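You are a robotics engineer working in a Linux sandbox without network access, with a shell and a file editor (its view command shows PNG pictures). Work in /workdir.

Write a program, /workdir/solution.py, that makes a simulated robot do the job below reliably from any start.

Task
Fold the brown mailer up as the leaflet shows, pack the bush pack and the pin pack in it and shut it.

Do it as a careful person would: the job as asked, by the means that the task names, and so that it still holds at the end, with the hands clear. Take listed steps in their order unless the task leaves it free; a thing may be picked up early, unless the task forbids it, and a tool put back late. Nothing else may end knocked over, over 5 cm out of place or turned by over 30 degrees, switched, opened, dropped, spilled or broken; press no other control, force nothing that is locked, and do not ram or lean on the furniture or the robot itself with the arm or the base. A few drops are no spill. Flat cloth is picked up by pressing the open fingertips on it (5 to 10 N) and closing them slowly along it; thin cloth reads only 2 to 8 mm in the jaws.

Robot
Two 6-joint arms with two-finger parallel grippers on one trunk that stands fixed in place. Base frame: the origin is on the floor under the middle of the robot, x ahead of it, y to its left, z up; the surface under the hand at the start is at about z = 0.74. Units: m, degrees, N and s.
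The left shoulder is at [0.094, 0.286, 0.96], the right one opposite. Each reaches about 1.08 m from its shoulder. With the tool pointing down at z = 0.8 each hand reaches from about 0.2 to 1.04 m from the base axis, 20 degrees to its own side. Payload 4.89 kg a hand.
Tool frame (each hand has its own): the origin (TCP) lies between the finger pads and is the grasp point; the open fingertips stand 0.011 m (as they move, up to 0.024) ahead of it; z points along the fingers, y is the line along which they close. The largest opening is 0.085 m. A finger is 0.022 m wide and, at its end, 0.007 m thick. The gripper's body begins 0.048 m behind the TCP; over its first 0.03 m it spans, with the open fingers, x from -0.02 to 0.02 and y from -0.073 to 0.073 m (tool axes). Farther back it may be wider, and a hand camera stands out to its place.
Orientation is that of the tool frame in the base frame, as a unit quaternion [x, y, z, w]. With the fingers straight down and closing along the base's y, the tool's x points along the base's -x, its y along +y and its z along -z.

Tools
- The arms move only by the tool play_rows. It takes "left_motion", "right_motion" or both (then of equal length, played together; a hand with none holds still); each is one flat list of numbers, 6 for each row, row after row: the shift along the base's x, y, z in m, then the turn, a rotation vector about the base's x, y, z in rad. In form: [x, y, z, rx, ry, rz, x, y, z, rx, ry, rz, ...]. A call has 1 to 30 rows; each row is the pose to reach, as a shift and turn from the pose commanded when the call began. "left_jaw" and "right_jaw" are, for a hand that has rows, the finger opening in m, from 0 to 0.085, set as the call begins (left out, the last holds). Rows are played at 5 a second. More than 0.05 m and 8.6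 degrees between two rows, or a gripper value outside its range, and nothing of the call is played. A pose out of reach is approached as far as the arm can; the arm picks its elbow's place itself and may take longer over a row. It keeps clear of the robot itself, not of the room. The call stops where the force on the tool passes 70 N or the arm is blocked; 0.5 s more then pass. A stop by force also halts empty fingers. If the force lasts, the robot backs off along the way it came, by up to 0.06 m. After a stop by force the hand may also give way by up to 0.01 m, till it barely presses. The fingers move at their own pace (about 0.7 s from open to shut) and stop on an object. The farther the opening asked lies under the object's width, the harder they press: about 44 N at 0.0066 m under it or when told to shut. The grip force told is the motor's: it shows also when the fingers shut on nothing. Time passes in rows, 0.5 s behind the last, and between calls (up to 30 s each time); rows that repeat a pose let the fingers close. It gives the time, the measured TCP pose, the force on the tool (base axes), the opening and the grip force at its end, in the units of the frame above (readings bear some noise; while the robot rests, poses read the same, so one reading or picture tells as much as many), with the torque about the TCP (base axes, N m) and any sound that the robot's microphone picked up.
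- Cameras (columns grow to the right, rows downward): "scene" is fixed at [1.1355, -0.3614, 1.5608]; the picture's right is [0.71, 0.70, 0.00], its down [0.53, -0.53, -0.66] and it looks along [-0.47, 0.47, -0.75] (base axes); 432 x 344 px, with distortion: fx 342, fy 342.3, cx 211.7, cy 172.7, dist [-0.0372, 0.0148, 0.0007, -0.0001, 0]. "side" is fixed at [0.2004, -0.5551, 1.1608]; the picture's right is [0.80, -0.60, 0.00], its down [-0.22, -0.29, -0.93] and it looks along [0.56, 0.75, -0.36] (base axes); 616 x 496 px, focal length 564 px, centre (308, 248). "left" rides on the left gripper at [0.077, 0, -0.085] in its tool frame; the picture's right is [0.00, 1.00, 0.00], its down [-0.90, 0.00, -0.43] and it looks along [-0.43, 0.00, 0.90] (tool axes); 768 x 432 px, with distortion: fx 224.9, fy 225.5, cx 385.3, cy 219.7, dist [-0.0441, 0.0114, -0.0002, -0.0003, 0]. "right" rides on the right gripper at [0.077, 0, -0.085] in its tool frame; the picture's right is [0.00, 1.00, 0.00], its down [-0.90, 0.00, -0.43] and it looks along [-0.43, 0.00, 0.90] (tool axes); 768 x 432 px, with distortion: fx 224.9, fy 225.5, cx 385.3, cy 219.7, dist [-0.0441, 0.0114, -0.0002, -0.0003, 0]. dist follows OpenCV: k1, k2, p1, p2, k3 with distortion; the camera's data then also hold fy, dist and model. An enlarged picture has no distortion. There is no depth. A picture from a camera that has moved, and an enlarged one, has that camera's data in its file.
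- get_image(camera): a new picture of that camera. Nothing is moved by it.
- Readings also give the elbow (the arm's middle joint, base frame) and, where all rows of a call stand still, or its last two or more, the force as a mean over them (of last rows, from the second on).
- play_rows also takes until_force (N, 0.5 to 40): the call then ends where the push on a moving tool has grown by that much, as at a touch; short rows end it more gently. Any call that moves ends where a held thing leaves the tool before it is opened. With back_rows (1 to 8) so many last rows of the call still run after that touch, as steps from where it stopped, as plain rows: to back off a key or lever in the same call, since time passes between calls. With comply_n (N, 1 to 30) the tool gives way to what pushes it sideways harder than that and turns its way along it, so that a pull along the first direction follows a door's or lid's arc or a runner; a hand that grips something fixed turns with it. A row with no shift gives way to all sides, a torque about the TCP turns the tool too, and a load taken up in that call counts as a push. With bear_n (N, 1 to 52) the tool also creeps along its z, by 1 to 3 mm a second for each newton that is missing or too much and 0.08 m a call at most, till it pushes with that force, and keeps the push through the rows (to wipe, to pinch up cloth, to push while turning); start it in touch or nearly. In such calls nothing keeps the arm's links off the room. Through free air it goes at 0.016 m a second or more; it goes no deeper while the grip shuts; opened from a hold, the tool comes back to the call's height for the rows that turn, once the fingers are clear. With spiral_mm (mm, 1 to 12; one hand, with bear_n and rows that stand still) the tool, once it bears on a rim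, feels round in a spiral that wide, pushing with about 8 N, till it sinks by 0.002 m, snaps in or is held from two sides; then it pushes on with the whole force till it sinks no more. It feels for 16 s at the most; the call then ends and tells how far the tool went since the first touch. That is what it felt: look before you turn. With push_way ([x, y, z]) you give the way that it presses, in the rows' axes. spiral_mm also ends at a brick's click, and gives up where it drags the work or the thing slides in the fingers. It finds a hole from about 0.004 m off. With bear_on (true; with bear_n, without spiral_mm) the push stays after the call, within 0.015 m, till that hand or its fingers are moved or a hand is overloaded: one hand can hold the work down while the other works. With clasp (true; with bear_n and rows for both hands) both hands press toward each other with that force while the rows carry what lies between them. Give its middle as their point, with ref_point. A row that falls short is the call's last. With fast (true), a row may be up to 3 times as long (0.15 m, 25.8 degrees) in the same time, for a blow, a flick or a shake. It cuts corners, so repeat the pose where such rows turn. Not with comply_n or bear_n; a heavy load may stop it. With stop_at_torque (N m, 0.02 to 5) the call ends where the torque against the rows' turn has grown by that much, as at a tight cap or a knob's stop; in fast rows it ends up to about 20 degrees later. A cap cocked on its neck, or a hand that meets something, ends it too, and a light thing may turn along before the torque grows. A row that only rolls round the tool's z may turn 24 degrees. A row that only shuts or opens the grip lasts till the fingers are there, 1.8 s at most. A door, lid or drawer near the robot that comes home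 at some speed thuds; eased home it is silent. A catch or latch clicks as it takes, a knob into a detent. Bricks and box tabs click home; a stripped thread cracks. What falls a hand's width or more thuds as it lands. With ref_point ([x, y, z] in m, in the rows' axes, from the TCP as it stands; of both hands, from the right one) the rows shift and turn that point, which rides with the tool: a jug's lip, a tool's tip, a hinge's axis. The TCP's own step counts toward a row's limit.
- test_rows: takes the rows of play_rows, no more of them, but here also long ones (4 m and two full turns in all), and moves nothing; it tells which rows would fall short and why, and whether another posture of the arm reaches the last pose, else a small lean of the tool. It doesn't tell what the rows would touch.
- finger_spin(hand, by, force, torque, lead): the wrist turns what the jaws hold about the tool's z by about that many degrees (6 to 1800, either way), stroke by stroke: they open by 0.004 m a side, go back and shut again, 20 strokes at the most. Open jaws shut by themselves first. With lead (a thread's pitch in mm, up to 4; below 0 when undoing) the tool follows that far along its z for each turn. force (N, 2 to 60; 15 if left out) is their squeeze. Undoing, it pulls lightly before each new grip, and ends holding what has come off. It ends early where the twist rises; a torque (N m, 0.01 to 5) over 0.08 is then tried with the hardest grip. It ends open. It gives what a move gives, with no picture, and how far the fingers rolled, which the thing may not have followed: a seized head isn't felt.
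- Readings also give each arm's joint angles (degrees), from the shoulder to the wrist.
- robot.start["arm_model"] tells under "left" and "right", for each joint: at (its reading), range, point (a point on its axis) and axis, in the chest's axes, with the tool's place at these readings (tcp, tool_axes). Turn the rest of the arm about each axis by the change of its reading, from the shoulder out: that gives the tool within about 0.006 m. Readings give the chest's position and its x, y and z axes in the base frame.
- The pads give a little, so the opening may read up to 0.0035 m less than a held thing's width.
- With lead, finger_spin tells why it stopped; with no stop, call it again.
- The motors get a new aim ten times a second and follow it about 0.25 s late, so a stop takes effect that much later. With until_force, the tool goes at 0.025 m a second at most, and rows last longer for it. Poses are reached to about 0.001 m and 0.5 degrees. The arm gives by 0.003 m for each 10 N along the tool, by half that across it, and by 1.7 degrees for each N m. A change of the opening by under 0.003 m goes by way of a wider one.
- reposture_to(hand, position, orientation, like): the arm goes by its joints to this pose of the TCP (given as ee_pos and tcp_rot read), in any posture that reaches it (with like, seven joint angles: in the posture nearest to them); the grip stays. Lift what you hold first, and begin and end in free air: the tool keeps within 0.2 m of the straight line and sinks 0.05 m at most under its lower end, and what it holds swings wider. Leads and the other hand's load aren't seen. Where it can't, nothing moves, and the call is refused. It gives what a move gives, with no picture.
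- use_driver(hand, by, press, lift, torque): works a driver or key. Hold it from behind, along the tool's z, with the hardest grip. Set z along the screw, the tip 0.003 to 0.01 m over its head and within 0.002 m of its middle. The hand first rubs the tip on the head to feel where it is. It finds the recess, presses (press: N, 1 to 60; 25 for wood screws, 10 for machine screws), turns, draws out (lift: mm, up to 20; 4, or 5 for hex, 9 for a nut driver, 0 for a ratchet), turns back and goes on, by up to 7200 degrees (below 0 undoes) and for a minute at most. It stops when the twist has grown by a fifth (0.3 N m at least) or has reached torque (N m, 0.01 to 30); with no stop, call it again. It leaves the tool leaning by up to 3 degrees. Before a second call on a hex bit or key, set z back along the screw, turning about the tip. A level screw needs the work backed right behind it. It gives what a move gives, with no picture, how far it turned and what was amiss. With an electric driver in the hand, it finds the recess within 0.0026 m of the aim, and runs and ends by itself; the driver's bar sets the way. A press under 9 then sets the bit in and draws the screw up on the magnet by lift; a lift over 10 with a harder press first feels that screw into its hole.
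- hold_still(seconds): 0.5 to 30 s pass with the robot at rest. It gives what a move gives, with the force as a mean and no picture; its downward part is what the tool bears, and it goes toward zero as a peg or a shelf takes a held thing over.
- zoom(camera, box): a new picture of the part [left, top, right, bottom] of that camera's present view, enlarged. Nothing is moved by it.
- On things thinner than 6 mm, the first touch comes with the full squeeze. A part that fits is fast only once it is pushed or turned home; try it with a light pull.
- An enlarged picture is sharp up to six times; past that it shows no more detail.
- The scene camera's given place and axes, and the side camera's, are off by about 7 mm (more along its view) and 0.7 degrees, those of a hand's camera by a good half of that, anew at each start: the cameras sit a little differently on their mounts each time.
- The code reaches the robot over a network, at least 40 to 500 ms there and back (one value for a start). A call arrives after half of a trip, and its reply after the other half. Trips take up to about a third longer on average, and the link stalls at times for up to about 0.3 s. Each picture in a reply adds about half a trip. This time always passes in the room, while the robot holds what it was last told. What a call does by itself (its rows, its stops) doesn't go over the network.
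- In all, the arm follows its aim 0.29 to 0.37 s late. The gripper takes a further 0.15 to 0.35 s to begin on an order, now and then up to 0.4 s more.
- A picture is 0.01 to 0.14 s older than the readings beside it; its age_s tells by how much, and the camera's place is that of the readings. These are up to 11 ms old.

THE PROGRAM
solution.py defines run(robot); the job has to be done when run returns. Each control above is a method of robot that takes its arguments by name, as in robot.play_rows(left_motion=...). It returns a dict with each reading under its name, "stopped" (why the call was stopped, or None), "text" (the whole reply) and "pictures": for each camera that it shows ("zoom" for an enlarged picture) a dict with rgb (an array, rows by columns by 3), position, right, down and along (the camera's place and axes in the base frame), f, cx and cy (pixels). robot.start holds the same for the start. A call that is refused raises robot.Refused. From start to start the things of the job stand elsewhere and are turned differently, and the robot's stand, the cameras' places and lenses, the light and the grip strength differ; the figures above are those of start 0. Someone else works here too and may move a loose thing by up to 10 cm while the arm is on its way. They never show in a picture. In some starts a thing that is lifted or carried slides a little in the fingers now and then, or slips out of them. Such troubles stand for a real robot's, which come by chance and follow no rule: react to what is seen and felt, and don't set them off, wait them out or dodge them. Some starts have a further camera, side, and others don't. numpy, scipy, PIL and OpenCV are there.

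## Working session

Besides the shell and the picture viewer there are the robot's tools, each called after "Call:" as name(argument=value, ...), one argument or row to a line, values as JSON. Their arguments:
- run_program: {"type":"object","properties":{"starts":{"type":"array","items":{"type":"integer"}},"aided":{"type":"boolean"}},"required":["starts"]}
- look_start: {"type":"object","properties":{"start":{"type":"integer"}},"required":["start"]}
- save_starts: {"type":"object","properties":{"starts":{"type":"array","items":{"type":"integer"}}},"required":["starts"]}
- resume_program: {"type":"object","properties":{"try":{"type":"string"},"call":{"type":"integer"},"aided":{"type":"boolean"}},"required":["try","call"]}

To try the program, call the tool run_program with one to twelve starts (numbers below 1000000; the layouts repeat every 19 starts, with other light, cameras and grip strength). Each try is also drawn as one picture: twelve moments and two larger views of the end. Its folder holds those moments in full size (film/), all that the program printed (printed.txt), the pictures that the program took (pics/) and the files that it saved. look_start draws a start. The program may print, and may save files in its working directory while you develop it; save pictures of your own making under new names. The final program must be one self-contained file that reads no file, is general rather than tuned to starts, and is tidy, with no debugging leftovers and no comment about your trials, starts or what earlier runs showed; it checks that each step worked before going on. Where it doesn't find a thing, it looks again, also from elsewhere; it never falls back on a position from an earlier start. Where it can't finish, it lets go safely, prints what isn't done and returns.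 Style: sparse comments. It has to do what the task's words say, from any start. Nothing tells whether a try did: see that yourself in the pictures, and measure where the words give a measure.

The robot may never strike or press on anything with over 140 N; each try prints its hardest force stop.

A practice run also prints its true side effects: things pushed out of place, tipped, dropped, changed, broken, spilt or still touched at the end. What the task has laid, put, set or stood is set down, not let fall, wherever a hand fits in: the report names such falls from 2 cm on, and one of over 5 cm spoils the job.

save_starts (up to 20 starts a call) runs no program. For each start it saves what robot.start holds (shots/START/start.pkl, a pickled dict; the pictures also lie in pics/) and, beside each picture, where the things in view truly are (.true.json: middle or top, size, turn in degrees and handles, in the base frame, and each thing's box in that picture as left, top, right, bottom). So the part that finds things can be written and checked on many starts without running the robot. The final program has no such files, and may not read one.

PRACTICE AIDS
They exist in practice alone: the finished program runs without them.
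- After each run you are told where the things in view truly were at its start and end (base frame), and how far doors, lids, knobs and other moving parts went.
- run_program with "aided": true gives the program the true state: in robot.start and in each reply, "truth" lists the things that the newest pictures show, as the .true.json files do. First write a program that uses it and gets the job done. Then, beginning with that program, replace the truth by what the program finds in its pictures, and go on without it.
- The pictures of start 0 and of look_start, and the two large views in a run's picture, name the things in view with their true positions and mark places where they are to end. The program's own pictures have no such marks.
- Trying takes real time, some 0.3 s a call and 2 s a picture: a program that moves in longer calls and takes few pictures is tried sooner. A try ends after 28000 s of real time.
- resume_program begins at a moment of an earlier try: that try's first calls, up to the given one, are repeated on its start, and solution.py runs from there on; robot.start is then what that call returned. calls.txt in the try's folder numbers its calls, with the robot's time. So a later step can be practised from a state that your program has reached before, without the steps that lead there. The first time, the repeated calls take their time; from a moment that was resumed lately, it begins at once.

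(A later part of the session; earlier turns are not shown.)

View /workdir/pics/m.png

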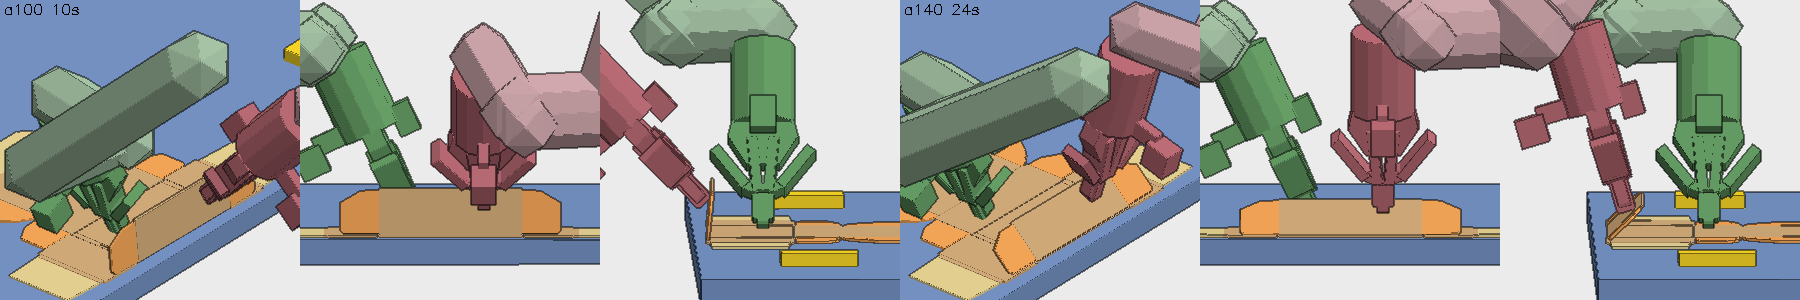

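```bash
cd /workdir; ls; ls dev runs; cat dev/lib0.py; cat dev/mk.sh
```

```text
dev
pics
runs
shots
solution.py
start0
dev:
e1.py
e2.py
e3.py
e4.py
e5.py
e6.py
e7.py
e8.py
lib0.py
mk.sh
mock.py
t1.py
vis.py

runs:
002_start0
003_start8
004_start9
005_start9
006_start9
007_start9
008_start9
009_start8
010_start8
011_start8
012_start8
013_start14
import numpy as np, json, time
from scipy.spatial.transform import Rotation as Rot
np.set_printoptions(precision=4, suppress=True, linewidth=200)
HANDS = ('left', 'right')
def unit(v):
    v = np.asarray(v, float); return v / np.linalg.norm(v)
def rot(axis, deg): return Rot.from_rotvec(unit(axis) * np.radians(deg)).as_matrix()
def pose(p, R=np.eye(3)):
    T = np.eye(4); T[:3, :3] = R; T[:3, 3] = p; return T
def frame(z, x=None, y=None):
    z = unit(z)
    if x is not None:
        x = unit(np.asarray(x, float) - np.dot(x, z) * z); y = np.cross(z, x)
    else:
        y = unit(np.asarray(y, float) - np.dot(y, z) * z); x = np.cross(y, z)
    return np.column_stack([x, y, z])
def blend(A, B, t):
    rv = Rot.from_matrix(B[:3, :3] @ A[:3, :3].T).as_rotvec()
    return pose(A[:3, 3] + t * (B[:3, 3] - A[:3, 3]), Rot.from_rotvec(t * rv).as_matrix() @ A[:3, :3])
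def apart(A, B):
    return np.linalg.norm(A[:3, 3] - B[:3, 3]), np.degrees(Rot.from_matrix(B[:3, :3] @ A[:3, :3].T).magnitude())
class Bot:
    def __init__(s, robot):
        s.r = robot; s.last = robot.start
        s.cmd = {h: s.at(h) for h in HANDS}; s.n = 0
    def at(s, h): return pose(s.last[h + '_ee_pos'], Rot.from_quat(s.last[h + '_tcp_rot']).as_matrix())
    def force(s, h): return np.array(s.last[h + '_wrist_force'])
    def rows(s, paths, jaws={}, **kw):
        n = max(len(p) for p in paths.values())
        for i in range(0, n, 30):
            a = dict(kw)
            part = {}
            for h, p in paths.items():
                p = (list(p) + [p[-1]] * n)[:n][i:i + 30]; part[h] = p
                C = s.cmd[h]
                a[h + '_motion'] = [round(float(v), 6) for T in p for v in np.r_[T[:3, 3] - C[:3, 3], Rot.from_matrix(T[:3, :3] @ C[:3, :3].T).as_rotvec()]]
                if h in jaws and i == 0: a[h + '_jaw'] = float(jaws[h])
            s.last = s.r.play_rows(**a); s.n += 1
            if s.last['stopped']:
                for h in paths:
                    way = [s.cmd[h]] + part[h]; now = s.at(h)
                    c = [blend(A, B, t) for A, B in zip(way, way[1:]) for t in np.linspace(0, 1, 41)]
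                    s.cmd[h] = min(c, key=lambda T: np.linalg.norm(T[:3, 3] - now[:3, 3]))
                break
            for h in paths: s.cmd[h] = s.at(h) if 'bear_n' in kw else part[h][-1]
        return s.last
    def go(s, left=None, right=None, lj=None, rj=None, v=0.04, w=8.0, hold=0, **kw):
        way = {h: (p if isinstance(p, list) else [p]) for h, p in zip(HANDS, (left, right)) if p is not None}
        jaws = {h: j for h, j in zip(HANDS, (lj, rj)) if j is not None}
        for h in jaws: way.setdefault(h, [s.cmd[h]])
        m = max(len(p) for p in way.values())
        way = {h: [s.cmd[h]] + p + [p[-1]] * (m - len(p)) for h, p in way.items()}
        out = {h: [] for h in way}
        for i in range(m):
            k = 1
            for p in way.values():
                d, a = apart(p[i], p[i + 1]); k = max(k, int(np.ceil(max(d / v, a / w) - 1e-6)))
            for h, p in way.items(): out[h] += [blend(p[i], p[i + 1], (j + 1) / k) for j in range(k)]
        for h in out: out[h] += [out[h][-1]] * hold
        return s.rows(out, jaws, **kw)
    def truth(s): return {t['name'].replace('brown mailer ', ''): t for t in s.last.get('truth', [])}
    def mailer(s):
        t = s.truth()['brown mailer']
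        return pose([t['centre'][0], t['centre'][1], 0.74], rot([0, 0, 1], t['yaw']))
    def show(s, tag='', M=None, hands=HANDS):
        t = s.truth()
        ang = ' '.join('%s=%.0f' % (''.join(w[0] for w in k.split()), v['now']) for k, v in sorted(t.items()) if 'now' in v and abs(v['now']) > 0.5)
        m = t.get('brown mailer', {})
        out = '[%s] %.0fs %s' % (tag, s.last['time_s'], ang)
        st = (m.get('centre'), m.get('yaw'), m.get('tilt'))
        if m and st != getattr(s, 'st', None): out += ' box%s %s t%s' % st
        s.st = st
        Mi = np.linalg.inv(M) if M is not None else np.eye(4)
        f = lambda v, d=0: ','.join('%.*f' % (d, x) for x in v)
        for h in hands:
            out += ' |%s p%s F%s' % (h[0], f(1000 * (Mi @ s.at(h))[:3, 3], 1), f(Mi[:3, :3] @ s.force(h), 1))
            if s.last[h + '_finger_gap'] > 0.0005: out += ' g%.1f' % (1000 * s.last[h + '_finger_gap'])
        extra = [l for l in s.last['text'].split('\n') if not l.startswith(('left_', 'right_', 'chest', 'time_s', 'left joints', 'right joints'))]
        extra = ['touch' if 'changed by as much' in l else l for l in extra]
        print(out, *extra)
    def snap(s, cam, p, size):
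        if not hasattr(s, 'cams'): s.cams = dict(s.r.start['pictures'])
        if cam not in s.cams: s.cams[cam] = s.r.get_image(camera=cam)['pictures'][cam]
        c = s.cams[cam]
        d = np.asarray(p) - c['position']; z = d @ c['along']
        u, v = c['cx'] + c['f'] * (d @ c['right']) / z, c['cy'] + c['f'] * (d @ c['down']) / z
        r = c['f'] * size / z / 2
        H, W = c['rgb'].shape[:2]
        return s.r.zoom(camera=cam, box=[int(max(0, u - r * 1.24)), int(max(0, v - r)), int(min(W, u + r * 1.24)), int(min(H, v + r))])
#!/bin/bash
cd /workdir; cat "$@" > solution.py; python3 -c "import ast;ast.parse(open('solution.py').read())"
```

```bash
cd /workdir; cat dev/mock.py; cat dev/vis.py
```

```text
import mujoco, numpy as np, pickle, cv2, sys
from scipy.spatial.transform import Rotation as Rot
from scipy.spatial import ConvexHull
from PIL import Image
HANDS = ('left', 'right')
AM = pickle.load(open('/workdir/shots/0/start.pkl', 'rb'))['arm_model']
def fk(h, q, full=False):
    a = AM[h]; T = np.eye(4); pts = []; axs = []
    for i in (0, 1, 3, 4, 5, 6):
        p = np.array(a['point'][i]) + [0, 0, 0.96]; w = np.array(a['axis'][i]); w = w / np.linalg.norm(w)
        pts.append(T[:3, :3] @ p + T[:3, 3]); axs.append(T[:3, :3] @ w)
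        R = Rot.from_rotvec(w * np.radians(q[i] - a['at'][i])).as_matrix()
        S = np.eye(4); S[:3, :3] = R; S[:3, 3] = p - R @ p; T = T @ S
    E = np.eye(4); E[:3, :3] = np.array(a['tool_axes']).T; E[:3, 3] = np.array(a['tcp']) + [0, 0, 0.96]
    T = T @ E
    return (T, pts, axs) if full else T
def ik(h, q, G, n=12):
    q = np.array(q, float); rg = np.array(AM[h]['range']); idx = [0, 1, 3, 4, 5, 6]
    for _ in range(n):
        T, pts, axs = fk(h, q, True)
        e = np.r_[G[:3, 3] - T[:3, 3], 0.2 * Rot.from_matrix(G[:3, :3] @ T[:3, :3].T).as_rotvec()]
        if np.linalg.norm(e) < 2e-4: break
        J = np.array([np.r_[np.cross(w, T[:3, 3] - p), 0.2 * w] for p, w in zip(pts, axs)]).T
        q[idx] += np.degrees(np.clip(J.T @ np.linalg.solve(J @ J.T + 2e-5 * np.eye(6), e), -0.3, 0.3))
        q = np.clip(q, rg[:, 0], rg[:, 1])
    return q, np.linalg.norm(e)
def links(h, q):
    T, p, w = fk(h, q, True); z = T[:3, 2]; t = T[:3, 3]
    w2 = t - 0.242 * z; w1c = p[4]
    side = np.sign((p[3] - w1c) @ w[3]) * w[3]
    e = p[2] + w[2] * ((p[3] - p[2]) @ w[2])
    d = (w2 - w1c) / np.linalg.norm(w2 - w1c)
    return [(p[2], p[1] + w[1] * ((p[2] - p[1]) @ w[1]), 0.055), (e, p[3], 0.045), (p[3], w1c + side * 0.0, 0.045), (w1c - d * 0.02, w2, 0.04), (w2 - z * 0.015, t - z * 0.14, 0.04)]
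def segd(a, b, c, d):
    t = np.linspace(0, 1, 12)[:, None]; P = a + t * (b - a); u = d - c
    s = np.clip((P - c) @ u / (u @ u + 1e-12), 0, 1)[:, None]
    return np.linalg.norm(P - c - s * u, axis=1).min()
def mirror(P): return [(-x, y) for x, y in P]
def flipy(P): return [(x, -y) for x, y in P]
EAR = [(86.5,55),(128,55),(132,59),(132,92),(108,106),(86.5,107)]
WING = [(78,111),(87,113),(100,122),(112,135),(125,153),(125,184),(78,200)]
def rect(x0, x1, y0, y1): return [(x0,y0),(x1,y0),(x1,y1),(x0,y1)]
PANELS = {'base': (None, None, None, [rect(-79.3,79.3,-50,50)] + [rect(s*79.3,s*86.5,t*11,t*50) for s in (1,-1) for t in (1,-1)] + [rect(s*84,s*86.5,-11,11) for s in (1,-1)], 0),
  'front wall': ('base', (0,-51.5), (-1,0), [rect(-85,85,-109.4,-53)], 170),
  'back wall': ('base', (0,51.5), (1,0), [rect(-85,85,53,109.4)], 170),
  'lid': ('back wall', (0,109.4), (1,0), [rect(-76.5,76.5,110.5,208)], 153),
  'tuck flap': ('lid', (0,208), (1,0), [[(-72.5,209),(72.5,209),(72.5,246),(68,255),(58,260),(-58,260),(-68,255),(-72.5,246)]], 145)}
for n, s in (('right', 1), ('left', -1)):
    m = (lambda P: P) if s > 0 else mirror
    PANELS[n + ' front ear'] = ('front wall', (s*85,-81), (0,-s), [m(flipy(EAR))], 52)
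    PANELS[n + ' back ear'] = ('back wall', (s*85,81), (0,-s), [m(EAR)], 52)
    PANELS[n + ' lid wing'] = ('lid', (s*76.5,155), (0,-s), [m(WING)], 89)
    PANELS[n + ' outer wall'] = ('base', (s*88,0), (0,-s), [m(rect(88.5,146,-52.7,52.7))], 103)
    PANELS[n + ' wall top'] = (n + ' outer wall', (s*146,0), (0,-s), [m(rect(146,153,-48.5,48.5))], 97)
    PANELS[n + ' inner wall'] = (n + ' wall top', (s*153,0), (0,-s), [m([(153,-48.3),(209,-45.5),(209,45.5),(153,48.3)])], 97)
def depth(g): return 0.024 - 0.0572 + np.sqrt(0.0575**2 - (g / 2 - 0.0057)**2)
class Refused(Exception): pass
class Mock:
    Refused = Refused
    def __init__(s, xy=(0.72, 0.0), yaw=-90, edge=0.66, sett=0.555, packs=((0.8, 0.4, 0), (0.8, -0.4, 0)), angles={}, hands=None, limit=95):
        s.edge = edge; s.sett = sett; s.meshes = {}
        def mesh(name, V): s.meshes[name] = np.array(V); return '<geom name="%s" type="mesh" mesh="%s" %%s/>' % (name, name)
        def body(n):
            par, pv, ax, polys, _ = PANELS[n]; o = np.array(pv or (0, 0)); po = np.array(PANELS[par][1] or (0, 0)) if par else o
            x = '<body name="%s" pos="%f %f 0">' % (n, *((o - po) / 1000)) if par else '<body name="base" pos="%f %f 0.7415" euler="0 0 %f"><freejoint/>' % (*xy, yaw)
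            top = limit if 'top' in n else 178
            if par: x += '<joint name="%s" axis="%f %f 0" armature="2e-5" damping="0.002" range="-120 %f" solreflimit="0.004 1"/>' % (n, *ax, top)
            for i, P in enumerate(polys):
                x += mesh('%s#%d' % (n, i), [((a - o[0]) / 1000, (b - o[1]) / 1000, z) for a, b in P for z in (-0.0015, 0.0015)]) % 'density="200" friction="0.4"'
            return x + ''.join(body(k) for k, v in PANELS.items() if v[0] == n) + '</body>'
        card = body('base'); hx = ''; act = ''; eq = ''
        def box(x0, x1, y0, y1, z0, z1): return [(a / 1000, b / 1000, c / 1000) for a in (x0, x1) for b in (y0, y1) for c in (z0, z1)]
        def prism(yz, hw): return [(x / 1000, y / 1000, z / 1000) for y, z in yz for x in (-hw, hw)]
        def cyl(r, z0, z1): return [(r / 1000 * np.cos(a), r / 1000 * np.sin(a), z / 1000) for a in np.arange(12) * np.pi / 6 for z in (z0, z1)]
        for k, h in enumerate(HANDS):
            G = 'contype="%d" conaffinity="%d" friction="0.7" mass="0.02"' % (2 << k, 7 - (2 << k))
            hx += '<body name="%s" gravcomp="1">' % h
            for a, ax in zip('xyz', np.eye(3)):
                hx += '<joint name="%s%s" type="slide" axis="%f %f %f" armature="2" damping="150"/>' % (h, a, *ax); act += '<position joint="%s%s" kp="3000"/>' % (h, a)
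            for a, ax in zip('abc', np.eye(3)):
                hx += '<joint name="%s%s" axis="%f %f %f" armature="0.02" damping="1.6"/>' % (h, a, *ax); act += '<position joint="%s%s" kp="34"/>' % (h, a)
            hx += '<inertial pos="0 0 0" mass="0.1" diaginertia="0.001 0.001 0.001"/><body name="%s tool" gravcomp="1" quat="0 0 1 0">' % h
            hx += mesh(h + ' palm', prism([(20,-50.5),(-20,-50.5),(42,-85),(-42,-85),(37,-106),(-37,-106)], 12)) % G
            hx += mesh(h + ' body', cyl(38, -104, -205)) % G + mesh(h + ' sidebox', box(-55, -30, -15, 15, -122, -84)) % G + mesh(h + ' camera', box(64, 98, -14, 14, -117, -84)) % G + mesh(h + ' bracket', box(36, 70, -6, 6, -126, -104)) % G
            for sg, nm in ((1, 'p'), (-1, 'n')):
                hx += '<body name="%s finger%s" gravcomp="1"><joint name="%s%s" type="slide" axis="0 %d 0" armature="0.5" damping="%d" range="-0.001 0.0428"/><joint name="%s%sz" type="slide" axis="0 0 1" armature="0.2"/>' % (h, nm, h, nm, sg, 250, h, nm)
                pad = [(x / 1000, sg * y / 1000, z / 1000) for y in (0, 6.5) for x, z in ((11,-13.5),(-11,-13.5),(11,21),(-11,21),(9,24),(-9,24))]
                hx += mesh(h + ' pad' + nm, pad) % G
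                hx += mesh(h + ' back' + nm, prism([(sg * y, z) for y, z in ((6.5,17.5),(11,17.5),(12.7,14.5),(12.7,-20),(6.5,-20))], 7)) % G
                hx += mesh(h + ' heel' + nm, prism([(sg * y, z) for y, z in ((1.5,-17),(12,-14),(28,-21),(31,-27),(27,-33),(2,-26))], 13)) % G + '</body>'
                for part in ('coupler', 'link'):
                    L = 24.7 if part == 'coupler' else 29
                    hx += '<geom name="%s %s%s" type="box" size="%f 0.006 %f" %s/>' % (h, part, nm, 0.017 if part == 'coupler' else 0.019, (L + 5) / 1000, G)
                    s.meshes['%s %s%s' % (h, part, nm)] = np.array(box(-17, 17, -6, 6, -L - 5, L + 5))
                y = np.linspace(0, 0.0425, 20); c = np.polyfit(y, [depth(2 * v) - 0.024 for v in y], 4)[::-1]
                eq += '<joint joint1="%s%sz" joint2="%s%s" polycoef="%s" solref="0.003 1" solimp="0.99 0.999 0.001"/>' % (h, nm, h, nm, ' '.join(map(str, c)))
            eq += '<joint joint1="%sp" joint2="%sn" solref="0.003 1" solimp="0.99 0.999 0.001"/>' % (h, h)
            act += '<position joint="%sp" kp="26000" forcerange="-88 88"/>' % h
            hx += '</body></body>'
        px = ''
        for nm, (x, y, a), sz in zip(('bush pack', 'pin pack'), packs, ((41, 27, 8), (46, 22, 8))):
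            px += '<body name="%s" pos="%f %f 0.748" euler="0 0 %f"><freejoint/>%s</body>' % (nm, x, y, a, mesh(nm, box(-sz[0], sz[0], -sz[1], sz[1], -8, 8)) % 'mass="0.06" friction="0.4"')
        assets = ''.join('<mesh name="%s" vertex="%s"/>' % (n, ' '.join('%.6f' % v for v in V.ravel())) for n, V in s.meshes.items() if 'coupler' not in n and 'link' not in n)
        xml = '''<mujoco><option timestep="0.001" integrator="implicitfast" cone="elliptic" impratio="10"><flag midphase="disable" multiccd="enable"/></option>
<default><geom solref="0.003 1" solimp="0.95 0.99 0.001"/></default><asset>%s</asset><worldbody>
<geom name="table" type="box" size="0.375 0.6 0.015" pos="%f 0 0.725" friction="0.4"/>%s%s%s</worldbody><equality>%s</equality><actuator>%s</actuator></mujoco>''' % (assets, edge + 0.375, card, hx, px, eq, act)
        s.m = m = mujoco.MjModel.from_xml_string(xml); s.d = d = mujoco.MjData(m)
        s.names = [n for n in PANELS if n != 'base']
        s.qa = np.array([m.joint(n).qposadr[0] for n in s.names]); s.jid = np.array([m.joint(n).id for n in s.names])
        s.len = np.array([PANELS[n][4] for n in s.names]) / 170.
        s.mx = np.full(len(s.names), 8.3); s.held = np.zeros(len(s.names))
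        for n, (now, mx) in angles.items():
            i = s.names.index(n); d.qpos[s.qa[i]] = np.radians(now); s.mx[i] = mx; s.held[i] = 1
        s.cmd = {}; s.aim = {}; s.q = {}; s.jaw = {}; s.jawnow = {}; s.eul = {}
        for k, h in enumerate(HANDS):
            T = np.eye(4); T[:3, :3] = np.diag([-1., 1, -1]); T[:3, 3] = [0.6, 0.3 - 0.6 * k, 1.02]
            s.q[h], _ = ik(h, AM[h]['at'], T, 50)
            s.cmd[h] = T; s.aim[h] = np.r_[T[:3, 3], 0, 0, 0]; s.eul[h] = np.zeros(3); s.jaw[h] = s.jawnow[h] = 0.085
            a = m.joint(h + 'x').qposadr[0]; d.qpos[a:a + 6] = s.aim[h]
            for nm in 'pn': d.qpos[m.joint(h + nm).qposadr[0]] = 0.0425; d.qpos[m.joint(h + nm + 'z').qposadr[0]] = -0.013
        s.frames = []; s.touch = {}; s.warn = set(); s.F = {h: np.zeros(3) for h in HANDS}; s.ncall = 0; s.film = None; s.lastfilm = 0
        for _ in range(20): s.tick()
        s.start = s.reply(None); s.start['arm_model'] = AM
    def tick(s, goal={}):
        m, d = s.m, s.d
        q = np.degrees(d.qpos[s.qa]); grow = q > s.mx + 0.01
        s.held = np.where(grow, s.held * np.exp(-(q - s.mx).clip(0) / 8), np.where(q > s.mx * 0.8, s.held + (1 - s.held) * 0.02 / 5, s.held)); s.mx = np.maximum(s.mx, q)
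        rest = np.maximum(0, (s.sett + 0.065 * s.held * (s.mx > 10)) * s.mx - 4.6); r0 = np.maximum(0, s.sett * s.mx - 4.6)
        m.jnt_stiffness[s.jid] = s.len * np.interp(s.mx, [8, 60], [0.16, 0.19]) / np.radians(s.mx - r0); m.qpos_spring[s.qa] = np.radians(rest)
        for k, h in enumerate(HANDS):
            T = goal.get(h, s.cmd[h]); e = Rot.from_matrix(T[:3, :3] @ np.diag([-1., 1, -1])).as_euler('XYZ')
            e = e + 2 * np.pi * np.round((s.eul[h] - e) / 2 / np.pi); s.eul[h] = e
            s.aim[h] += (np.r_[T[:3, 3], e] - s.aim[h]) * 0.2
            s.jawnow[h] += np.clip(s.jaw[h] - s.jawnow[h], -0.0024, 0.0024)
            d.ctrl[7 * k:7 * k + 6] = s.aim[h]; d.ctrl[7 * k + 6] = s.jawnow[h] / 2
            y = d.qpos[m.joint(h + 'p').qposadr[0]]; dz = depth(2 * y) - 0.024
            A = np.array([0.0245 + y, -0.0265 + dz]); th = np.interp(y, [0, 0.0175, 0.0425], [0.66, 0.33, -0.1])
            B = A + 0.0494 * np.array([np.sin(th), -np.cos(th)]); C = np.array([0.007 + y, -0.0205 + dz]); D = np.array([0.013, -0.078])
            for sg, nm in ((1, 'p'), (-1, 'n')):
                for part, (u, v) in (('coupler', (A, B)), ('link', (C, D))):
                    g = m.geom('%s %s%s' % (h, part, nm)); c = (u + v) / 2; an = -np.arctan2(sg * (u - v)[0], (u - v)[1])
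                    g.pos = [0, sg * c[0], c[1]]; g.quat = [np.cos(an / 2), np.sin(an / 2), 0, 0]; m.geom_sameframe[g.id] = 0
        mujoco.mj_step(m, d, 20)
        F = {h: np.zeros(3) for h in HANDS}; f = np.zeros(6)
        for i in range(d.ncon):
            c = d.contact[i]; n = [m.geom(g).name for g in (c.geom1, c.geom2)]
            hand = [x.split()[0] if m.geom_contype[g] > 1 else None for x, g in zip(n, (c.geom1, c.geom2))]
            if hand[0] or hand[1]:
                mujoco.mj_contactForce(m, d, i, f); w = c.frame.reshape(3, 3).T @ f[:3]
                if hand[0]: F[hand[0]] -= w
                if hand[1]: F[hand[1]] += w
                if hand[1] and not hand[0]: n = n[::-1]
                key = n[0][0].upper() + '.' + n[0].split()[1].rstrip('pn') + '>' + ''.join(x[0] for x in n[1].split('#')[0].split())
                if f[0] > 0.05: s.touch[key] = max(s.touch.get(key, 0), f[0])
        for h in HANDS: s.F[h] += (F[h] - s.F[h]) * 0.4
        if s.film and d.time - s.lastfilm > s.film: s.lastfilm = d.time; s.shot()
    def tool(s, h):
        b = s.d.body(h + ' tool'); T = np.eye(4); T[:3, :3] = b.xmat.reshape(3, 3); T[:3, 3] = b.xpos; return T
    def reply(s, stopped):
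        r = dict(stopped=stopped, time_s=s.d.time, pictures={})
        for h in HANDS:
            T = s.tool(h); r[h + '_ee_pos'] = T[:3, 3].tolist(); r[h + '_tcp_rot'] = Rot.from_matrix(T[:3, :3]).as_quat().tolist()
            r[h + '_wrist_force'] = s.F[h].tolist(); r[h + '_finger_gap'] = max(0, 2 * s.d.joint(h + 'p').qpos[0]); r[h + '_joint angles'] = list(s.q[h]); r[h + '_gripper_force'] = 0
        r['truth'] = [dict(name='brown mailer ' + n, now=float(np.degrees(s.d.qpos[a]))) for n, a in zip(s.names, s.qa)]
        for n, k in (('brown mailer', 'base'), ('bush pack', 'bush pack'), ('pin pack', 'pin pack')):
            b = s.d.body(k); R = b.xmat.reshape(3, 3)
            r['truth'].append(dict(name=n, centre=np.round(b.xpos, 3).tolist(), yaw=round(float(np.degrees(np.arctan2(R[1, 0], R[0, 0]))), 0), tilt=int(round(np.degrees(np.arccos(min(1, R[2, 2])))))))
        r['text'] = stopped or 'time_s'
        return r
    def notes(s):
        out = ' '.join('%s:%.0f' % kv for kv in s.touch.items()) + ' ' + ' '.join(sorted(s.warn)); s.touch = {}; s.warn = set(); return out.strip()
    def check(s, goal):
        for h, T in goal.items():
            s.q[h], e = ik(h, s.q[h], T); rg = np.array(AM[h]['range'])
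            if e > 0.002: s.warn.add('!REACH-' + h)
            for i in (1, 3, 4, 5, 6):
                if min(s.q[h][i] - rg[i, 0], rg[i, 1] - s.q[h][i]) < (15 if i == 3 else 5): s.warn.add('!lim%d-%s' % (i, h))
            if abs(np.sin(np.radians(s.q[h][5]))) < 0.25: s.warn.add('!sing-' + h)
        L = [links(h, s.q[h]) for h in HANDS]
        gap = min(segd(a, b, c, d) - r - t for a, b, r in L[0] for c, d, t in L[1])
        if gap < 0.02: s.warn.add('!arms<%d' % (10 * int(gap * 100 + 1)))
        for h, l in zip(HANDS, L):
            for a, b, r in l[1:4]:
                if min(p[2] - r if p[0] + r > s.edge else 9 for p in (a, b)) < 0.76: s.warn.add('!low-' + h)
    def play_rows(s, left_motion=None, right_motion=None, left_jaw=None, right_jaw=None, until_force=None, **kw):
        s.ncall += 1
        rows = {h: np.reshape(v, (-1, 6)) for h, v in zip(HANDS, (left_motion, right_motion)) if v is not None}
        for h, j in zip(HANDS, (left_jaw, right_jaw)):
            if j is not None: assert h in rows and 0 <= j <= 0.085; s.jaw[h] = j
        C = {h: s.cmd[h].copy() for h in rows}; F0 = {h: s.F[h].copy() for h in rows}; stop = None
        def at(h, v):
            T = C[h].copy(); T[:3, 3] += v[:3]; T[:3, :3] = Rot.from_rotvec(v[3:]).as_matrix() @ T[:3, :3]; return T
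        n = len(next(iter(rows.values()))); assert n <= 30
        for i in range(n):
            A = {h: s.cmd[h].copy() for h in rows}; B = {h: at(h, rows[h][i]) for h in rows}
            rv = {h: Rot.from_matrix(B[h][:3, :3] @ A[h][:3, :3].T).as_rotvec() for h in rows}
            dist = max(np.linalg.norm(B[h][:3, 3] - A[h][:3, 3]) for h in rows); ang = max(np.degrees(np.linalg.norm(v)) for v in rv.values())
            assert dist <= 0.05 and ang <= 8.6, (dist, ang)
            s.check(B); k = max(10, int(dist / 0.025 / 0.02)) if until_force else 10
            for j in range(k):
                t = (j + 1) / k
                for h in rows:
                    T = A[h].copy(); T[:3, 3] += t * (B[h][:3, 3] - A[h][:3, 3]); T[:3, :3] = Rot.from_rotvec(t * rv[h]).as_matrix() @ T[:3, :3]; s.cmd[h] = T
                s.tick()
                for h in rows:
                    if np.linalg.norm(s.F[h]) > 70: stop = 'FORCE STOP ' + h
                    elif until_force and np.linalg.norm(s.F[h] - F0[h]) > until_force: stop = 'changed by as much'
                if stop: break
            if stop:
                for h in rows: s.cmd[h][:3, 3] = s.tool(h)[:3, 3]
                break
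        for _ in range(35): s.tick()
        return s.reply(stop)
    def hold_still(s, seconds):
        for _ in range(int(seconds / 0.02)): s.tick()
        return s.reply(None)
    def zoom(s, **k): return s.reply(None)
    def shot(s, tag='', views=((-50, 30), (0, 5), (90, 5)), size=300, span=0.36):
        m, d = s.m, s.d; bb = d.body('base'); Rb = bb.xmat.reshape(3, 3); yaw = np.arctan2(Rb[1, 0], Rb[0, 0]); c0 = np.array([*bb.xpos[:2], 0.74 + span * 0.28])
        ims = []
        for az, el in views:
            az = np.radians(az - 90) + yaw; el = np.radians(el)
            v = np.array([np.cos(az) * np.cos(el), np.sin(az) * np.cos(el), np.sin(el)]); r = np.cross([0, 0, 1], v); r /= np.linalg.norm(r); u = np.cross(v, r)
            im = np.full((size, size, 3), 235, np.uint8); Z = np.full((size, size), -9.); yy, xx = np.mgrid[:size, :size]
            def draw(V, col):
                P = np.stack([(V - c0) @ r / span * size + size / 2, size / 2 - (V - c0) @ u / span * size, (V - c0) @ v], 1)
                H = ConvexHull(V)
                for tri, eq in zip(H.simplices, H.equations):
                    nv = eq[:3] @ v
                    if nv < 0.01: continue
                    mask = np.zeros((size, size), np.uint8); cv2.fillConvexPoly(mask, np.round(P[tri, :2] * 16).astype(np.int32), 1, shift=4)
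                    k = mask > 0; z = P[tri[0], 2] - ((xx[k] - P[tri[0], 0]) * (eq[:3] @ r) - (yy[k] - P[tri[0], 1]) * (eq[:3] @ u)) * span / size / nv
                    z = np.clip(z, P[tri, 2].min(), P[tri, 2].max()); f = z > Z[k]; k[k] = f; Z[k] = z[f]
                    im[k] = np.array(col) * (0.65 + 0.35 * (eq[:3] @ (0.5 * v + 0.75 * u + 0.42 * r)))
            draw(np.array([(x, y, z) for x in (s.edge, s.edge + 0.75) for y in (-0.6, 0.6) for z in (0.71, 0.74)]), (120, 150, 200))
            for n, V in s.meshes.items():
                g = m.geom(n)
                if g.type[0] == 7: b = d.body(int(g.bodyid[0])); W = V @ b.xmat.reshape(3, 3).T + b.xpos
                else: W = V @ d.geom(n).xmat.reshape(3, 3).T + d.geom(n).xpos
                col = (255, 220, 40) if 'pack' in n else ((250, 170, 90) if 'ear' in n or 'wing' in n else (235, 215, 150) if 'inner' in n or 'tuck' in n else (215, 175, 125)) if '#' in n else (110, 170, 110) if n[0] == 'l' else (190, 110, 120)
                draw(W, col)
            for h in HANDS:
                for a, b, rr in links(h, s.q[h])[1:4]:
                    S = np.array([(1,0,0),(-1,0,0),(0,1,0),(0,-1,0),(0,0,1),(0,0,-1)] + [(x*.577,y*.577,z*.577) for x in (1,-1) for y in (1,-1) for z in (1,-1)]) * rr
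                    draw(np.r_[a + S, b + S], (170, 200, 170) if h == 'left' else (210, 170, 175))
            im[(np.abs(cv2.Laplacian(Z, cv2.CV_64F)) > 0.006)] //= 2
            ims.append(im)
        im = np.hstack(ims); cv2.putText(im, '%s %.0fs' % (tag, d.time), (3, 14), 0, 0.5, (0, 0, 0)); s.frames.append(im)
    def save(s, path='/workdir/pics/m.png', cols=2, pick=None):
        f = s.frames if pick is None else [s.frames[i] for i in pick]
        f = f + [f[0] * 0] * (-len(f) % cols)
        Image.fromarray(np.vstack([np.hstack(f[i:i + cols]) for i in range(0, len(f), cols)])).save(path)
import numpy as np, json, cv2, glob, sys
from PIL import Image
def load(f):
    c = json.load(open(f[:-4] + '.json')); c = {k: (np.array(v) if isinstance(v, list) else v) for k, v in c.items()}
    c['rgb'] = np.array(Image.open(f).convert('RGB')); return c
def project(c, P):
    d = P - c['position']; z = d @ c['along']; x = d @ c['right'] / z; y = d @ c['down'] / z
    if 'dist' in c:
        k1, k2, p1, p2, k3 = c['dist']; r = x * x + y * y; g = 1 + k1 * r + k2 * r * r + k3 * r ** 3
        x, y = x * g + 2 * p1 * x * y + p2 * (r + 2 * x * x), y * g + p1 * (r + 2 * y * y) + 2 * p2 * x * y
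    return np.stack([c['cx'] + c['f'] * x, c['cy'] + c.get('fy', c['f']) * y], -1), z
def ortho(c, M, xr, yr, res, z=0.003):
    X, Y = np.meshgrid(np.arange(xr[0], xr[1], res), np.arange(yr[1], yr[0], -res))
    P = np.stack([X, Y, np.full_like(X, z)], -1) @ M[:3, :3].T + M[:3, 3]
    uv, d = project(c, P); uv = uv.astype(np.float32) - 0.5
    H, W = c['rgb'].shape[:2]
    ok = (d > 0) & (uv[..., 0] > 0) & (uv[..., 0] < W - 1) & (uv[..., 1] > 0) & (uv[..., 1] < H - 1)
    return cv2.remap(c['rgb'], uv[..., 0], uv[..., 1], cv2.INTER_LINEAR), ok
def sheet(fs, out, cols=3, size=None, label=True):
    ims = [Image.open(f).convert('RGB') for f in fs]
    w, h = size or (max(i.width for i in ims), max(i.height for i in ims))
    W = Image.new('RGB', (w * cols, h * ((len(ims) + cols - 1) // cols)))
    for i, (im, f) in enumerate(zip(ims, fs)):
        im.thumbnail((w, h)); a = np.array(im)
        if label: cv2.putText(a, f.split('/')[-1][:-4], (4, 14), cv2.FONT_HERSHEY_SIMPLEX, 0.5, (255, 255, 0), 1)
        W.paste(Image.fromarray(a), (w * (i % cols), h * (i // cols)))
    W.save(out)
if __name__ == '__main__':
    cols = int(sys.argv[1]); w = int(sys.argv[2]); fs = sys.argv[3:]
    im = Image.open(fs[0]); sheet(fs, '/workdir/pics/s.png', cols, (w, int(w * im.height / im.width)))
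```

```bash
cd /workdir; cat dev/e5.py dev/e6.py dev/e7.py dev/t1.py; ls start0/pics; cat shots/0/pics/*scene.true.json | head -c 3000
```

```text
def run(robot):
    b = Bot(robot); M = b.mailer()
    def tip(p, R, d=0.024, y=0, x=0): return M @ pose(np.array(p) - R @ [x, y, d], R)
    RL = frame([0,0,-1], x=[0,1,0]); RL = frame([0,0,-1], x=[0,-1,0])
    b.go(left=tip([-0.02,0.03,0.06], RL, 0.011), right=pose([0.55,-0.2,0.95], b.cmd['right'][:3,:3]))
    b.go(left=tip([-0.02,0.03,0.008], RL, 0.011)); b.show('pre', M, ['left'])
    b.go(left=tip([-0.02,0.03,-0.002], RL, 0.011), v=0.003, hold=1); b.show('press', M, ['left'])
    M = pose([-0.04,0,0]) @ M @ pose([0,0,0], rot([0,0,1], 6))
    b.go(left=tip([-0.02,0.03,-0.002], RL, 0.011), v=0.006, w=2, hold=1); b.show('dragged', M, ['left'])
    b.go(left=tip([-0.02,0.03,0.03], RL, 0.011), v=0.02); b.show('up', M, ['left'])
    M = b.mailer()
    RL = frame([0,0,-1], x=[0,1,0]); RL = rot([0,1,0], -25) @ frame([0,0,-1], x=[-1,0,0])
    RX = frame([0,0,-1], x=[0,-1,0])
    X = 0.04
    def edge(y, z, t=50): return tip([X, y, z], rot([1,0,0], t) @ RX, x=-0.011)
    b.go(left=tip([-0.04,0.015,0.03], RL), right=edge(-0.14, 0.05), lj=0, rj=0)
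    b.go(left=tip([-0.04,0.015,0.008], RL), right=edge(-0.125, -0.012))
    b.go(left=tip([-0.04,0.015,-0.004], RL), right=edge(-0.100, -0.012), v=0.004, hold=1); b.show('hold', M)
    r = 0.048
    def arc(a, t=50):
        q = np.radians(a); return edge(-0.0515 - r * np.cos(q) - 0.002 * np.sin(q), 0.0015 + r * np.sin(q) - 0.002 * np.cos(q), t)
    a0 = -10
    for a in (15, 30, 60, 90, 115, 140, 160):
        b.go(right=[arc(x) for x in np.arange(a0, a + 1, 5)], v=0.02, hold=6); b.show('a%d' % a, M, ['right'])
        a0 = max(a - 70, -5)
        b.go(right=[arc(x) for x in np.arange(a, a0 - 1, -10)], hold=1); b.show('  released', M, [])
        b.last = robot.hold_still(seconds=3); b.show('  later', M, [])
        a0 += 10
    b.snap('scene', M[:3,3], 0.3)
    b.last = robot.hold_still(seconds=20); b.show('later', M)
def run(robot):
    b = Bot(robot); M = b.mailer()
    def tip(p, R, d=0.024, y=0, x=0): return M @ pose(np.array(p) - R @ [x, y, d], R)
    RL = rot([0,1,0], -25) @ frame([0,0,-1], x=[-1,0,0])
    RX = frame([0,0,-1], x=[0,-1,0])
    X = 0.04
    def edge(y, z, t=50): return tip([X, y, z], rot([1,0,0], t) @ RX, x=-0.011)
    b.go(left=tip([-0.04,0.015,0.03], RL), right=edge(-0.14, 0.05), lj=0, rj=0)
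    b.go(left=tip([-0.04,0.015,0.008], RL), right=edge(-0.125, -0.012))
    b.go(left=tip([-0.04,0.015,-0.004], RL), right=edge(-0.100, -0.012), v=0.004, hold=1)
    r = 0.048
    def arc(a):
        t = np.interp(a, [90, 150], [50, 10])
        q = np.radians(a); return edge(-0.0515 - r * np.cos(q) - 0.002 * np.sin(q), 0.0015 + r * np.sin(q) - 0.002 * np.cos(q), t)
    def fold(a0, a, a1, wait=0):
        b.go(right=[arc(x) for x in np.arange(a0, a + 1, 10 if (a - a0) % 10 == 0 else 5)], v=0.02, hold=2)
        if wait: b.last = robot.hold_still(seconds=wait)
        b.show('a%d' % a, M, ['right'])
        b.go(right=[arc(x) for x in np.arange(a, a1 - 1, -10)], hold=1); b.show('  released', M, [])
    fold(-10, 100, 40); fold(40, 100, 40); fold(40, 100, 40); fold(40, 100, 40, 20)
    b.go(left=[tip([-0.04,0.015,0.02], RL), tip([-0.04,0.07,0.02], RL), tip([-0.04,0.07,0.008], RL)])
    b.go(left=tip([-0.04,0.07,-0.004], RL), v=0.004)
    fold(40, 130, 50); fold(50, 140, 50); fold(50, 155, 55); fold(55, 170, 60)
    b.snap('scene', M[:3,3], 0.3)
def run(robot):
    b = Bot(robot); M = b.mailer()
    def tip(p, R, d=0.024, y=0, x=0): return M @ pose(np.array(p) - R @ [x, y, d], R)
    RL = rot([0,1,0], -25) @ frame([0,0,-1], x=[-1,0,0])
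    RX = frame([0,0,-1], x=[0,-1,0])
    X = 0.04
    def edge(y, z, t=50): return tip([X, y, z], rot([1,0,0], t) @ RX, x=-0.011)
    b.go(left=tip([-0.04,0.015,0.03], RL), right=edge(-0.14, 0.05), lj=0, rj=0)
    b.go(left=tip([-0.04,0.015,0.008], RL), right=edge(-0.125, -0.012))
    b.go(left=tip([-0.04,0.015,-0.004], RL), right=edge(-0.100, -0.012), v=0.004, hold=1)
    r = 0.048
    def arc(a):
        t = np.interp(a, [90, 150], [50, 10])
        q = np.radians(a); return edge(-0.0515 - r * np.cos(q) - 0.002 * np.sin(q), 0.0015 + r * np.sin(q) - 0.002 * np.cos(q), t)
    def fold(a0, a, a1, wait=0):
        b.go(right=[arc(x) for x in np.arange(a0, a + 1, 10 if (a - a0) % 10 == 0 else 5)], v=0.02, hold=2)
        if wait: b.last = robot.hold_still(seconds=wait)
        b.show('a%d' % a, M, ['right'])
        b.go(right=[arc(x) for x in np.arange(a, a1 - 1, -10)], hold=1); b.show('  released', M, [])
    fold(-10, 80, 20)
    b.go(left=[tip([-0.04,0.015,0.02], RL), tip([-0.04,0.045,0.02], RL), tip([-0.04,0.045,0.008], RL)])
    b.go(left=tip([-0.04,0.045,-0.004], RL), v=0.004)
    fold(20, 140, 60)
    for lo, n in ((120, 4), (100, 3), (70, 1), (70, 3), (70, 3)):
        up = [arc(x) for x in np.arange(lo, 141, 10)]
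        b.go(right=[arc(x) for x in np.arange(60, lo, 10)] + (up + up[-1:] + up[::-1]) * n + [arc(x) for x in np.arange(lo, 59, -10)], hold=1); b.show('cycles %d x%d' % (lo, n), M, [])
    fold(60, 140, 60)
    fold(60, 110, 60)
import sys,time; sys.path.insert(0,'/workdir/dev')
from mock import *
exec(open('/workdir/dev/lib0.py').read()); exec(open('/workdir/dev/e6.py').read().replace("b.snap('scene', M[:3,3], 0.3)","").replace("fold(40, 100, 40); fold(40, 100, 40); fold(40, 100, 40, 20)",""))
r=Mock(xy=(0.724,0.026),yaw=-91,edge=0.655)
o=Bot.show
def show(s,tag='',*a): o(s,tag,*a); print('     ',r.notes()); r.shot(tag) if tag[0]=='a' else 0
Bot.show=show
t=time.time(); run(r); print(time.time()-t, r.d.time); r.save(pick=[0,2])
000_left.json
000_left.png
000_right.json
000_right.png
000_scene.json
000_scene.png
000_side.json
000_side.png
{"time_s": 0.0, "things": [{"name": "brown mailer", "centre": [0.783, 0.286, 0.741], "size": [0.176, 0.103, 0.003], "yaw": -179.0, "tilt": 0, "foot_top_z": [0.74, 0.743], "box": [241, 149, 306, 196]}, {"name": "bush pack", "centre": [0.693, 0.479, 0.748], "size": [0.082, 0.054, 0.016], "yaw": 139.0, "tilt": 0, "foot_top_z": [0.74, 0.756], "box": [277, 118, 297, 137]}, {"name": "brown mailer inside", "top": [0.783, 0.282, 0.743], "size": [0.132, 0.076], "yaw": -179.0}, {"name": "pin pack", "centre": [0.756, -0.219, 0.748], "size": [0.092, 0.044, 0.016], "yaw": 145.0, "tilt": 0, "foot_top_z": [0.74, 0.756], "box": [129, 253, 150, 293]}, {"name": "brown mailer right front ear", "centre": [0.674, 0.362, 0.741], "handles": [[0.657, 0.358, 0.741]], "moves": "turns", "axis": [-0.02, 1.0, 0.0], "pivot": [0.696, 0.365, 0.741], "now": -0.0, "shut_open": [90.0, 0.0], "box": [252, 137, 271, 148]}, {"name": "brown mailer front wall", "centre": [0.781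, 0.366, 0.741], "moves": "turns", "axis": [1.0, 0.02, 0.0], "pivot": [0.782, 0.337, 0.741], "now": 0.0, "shut_open": [90.0, 0.0], "box": [262, 141, 314, 176]}, {"name": "brown mailer right outer wall", "centre": [0.666, 0.283, 0.741], "moves": "turns", "axis": [-0.02, 1.0, 0.0], "pivot": [0.695, 0.284, 0.741], "now": -0.0, "shut_open": [90.0, 0.0], "box": [227, 140, 261, 166]}, {"name": "brown mailer right wall top", "centre": [0.633, 0.282, 0.741], "moves": "turns", "axis": [-0.02, 1.0, 0.0], "pivot": [0.637, 0.282, 0.741], "now": -0.0, "shut_open": [90.0, 0.0], "box": [227, 140, 246, 156]}, {"name": "brown mailer right inner wall", "centre": [0.602, 0.281, 0.741], "handles": [[0.581, 0.281, 0.741]], "moves": "turns", "axis": [-0.02, 1.0, 0.0], "pivot": [0.63, 0.282, 0.741], "now": -0.0, "shut_open": [90.0, 0.0], "box": [214, 133, 245, 155]}, {"name": "brown mailer right back ear", "centre": [0.678, 0.204, 0.741], "handles": [[0.661, 0.208, 0.741]], "moves": "turns", "axis": [-0.02, 1.0, 0.0], "pivot": [0.7, 0.203, 0.741], "now": 0.0, "shut_open": [90.0, 0.0], "box": [223, 159, 241, 176]}, {"name": "brown mailer left front ear", "centre": [0.889, 0.367, 0.741], "handles": [[0.906, 0.364, 0.741]], "moves": "turns", "axis": [0.02, -1.0, 0.0], "pivot": [0.866, 0.369, 0.741], "now": -0.0, "shut_open": [90.0, 0.0], "box": [306, 166, 325, 183]}, {"name": "brown mailer back wall", "centre": [0.785, 0.205, 0.741], "moves": "turns", "axis": [-1.0, -0.02, 0.0], "pivot": [0.784, 0.234, 0.741], "now": -0.0, "shut_open": [90.0, 0.0], "box": [229, 166, 286, 207]}, {"name": "brown mailer right lid wing", "centre": [0.689, 0.124, 0.741], "handles": [[0.669, 0.113, 0.741]], "moves": "turns", "axis": [-0.02, 1.0, 0.0], "pivot": [0.71, 0.126, 0.741], "now": 0.0, "shut_open": [90.0, 0.0],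 "box": [203, 176, 231, 194]}, {"name": "brown mailer left outer wall", "centre": [0.901, 0.289, 0.741], "moves": "turns", "axis": [0.02, -1.0, 0.0], "pivot": [0.871, 0.288, 0.741], "now": -0.0, "shut_open": [90.0, 0.0], "box": [287, 177, 322, 208]
```

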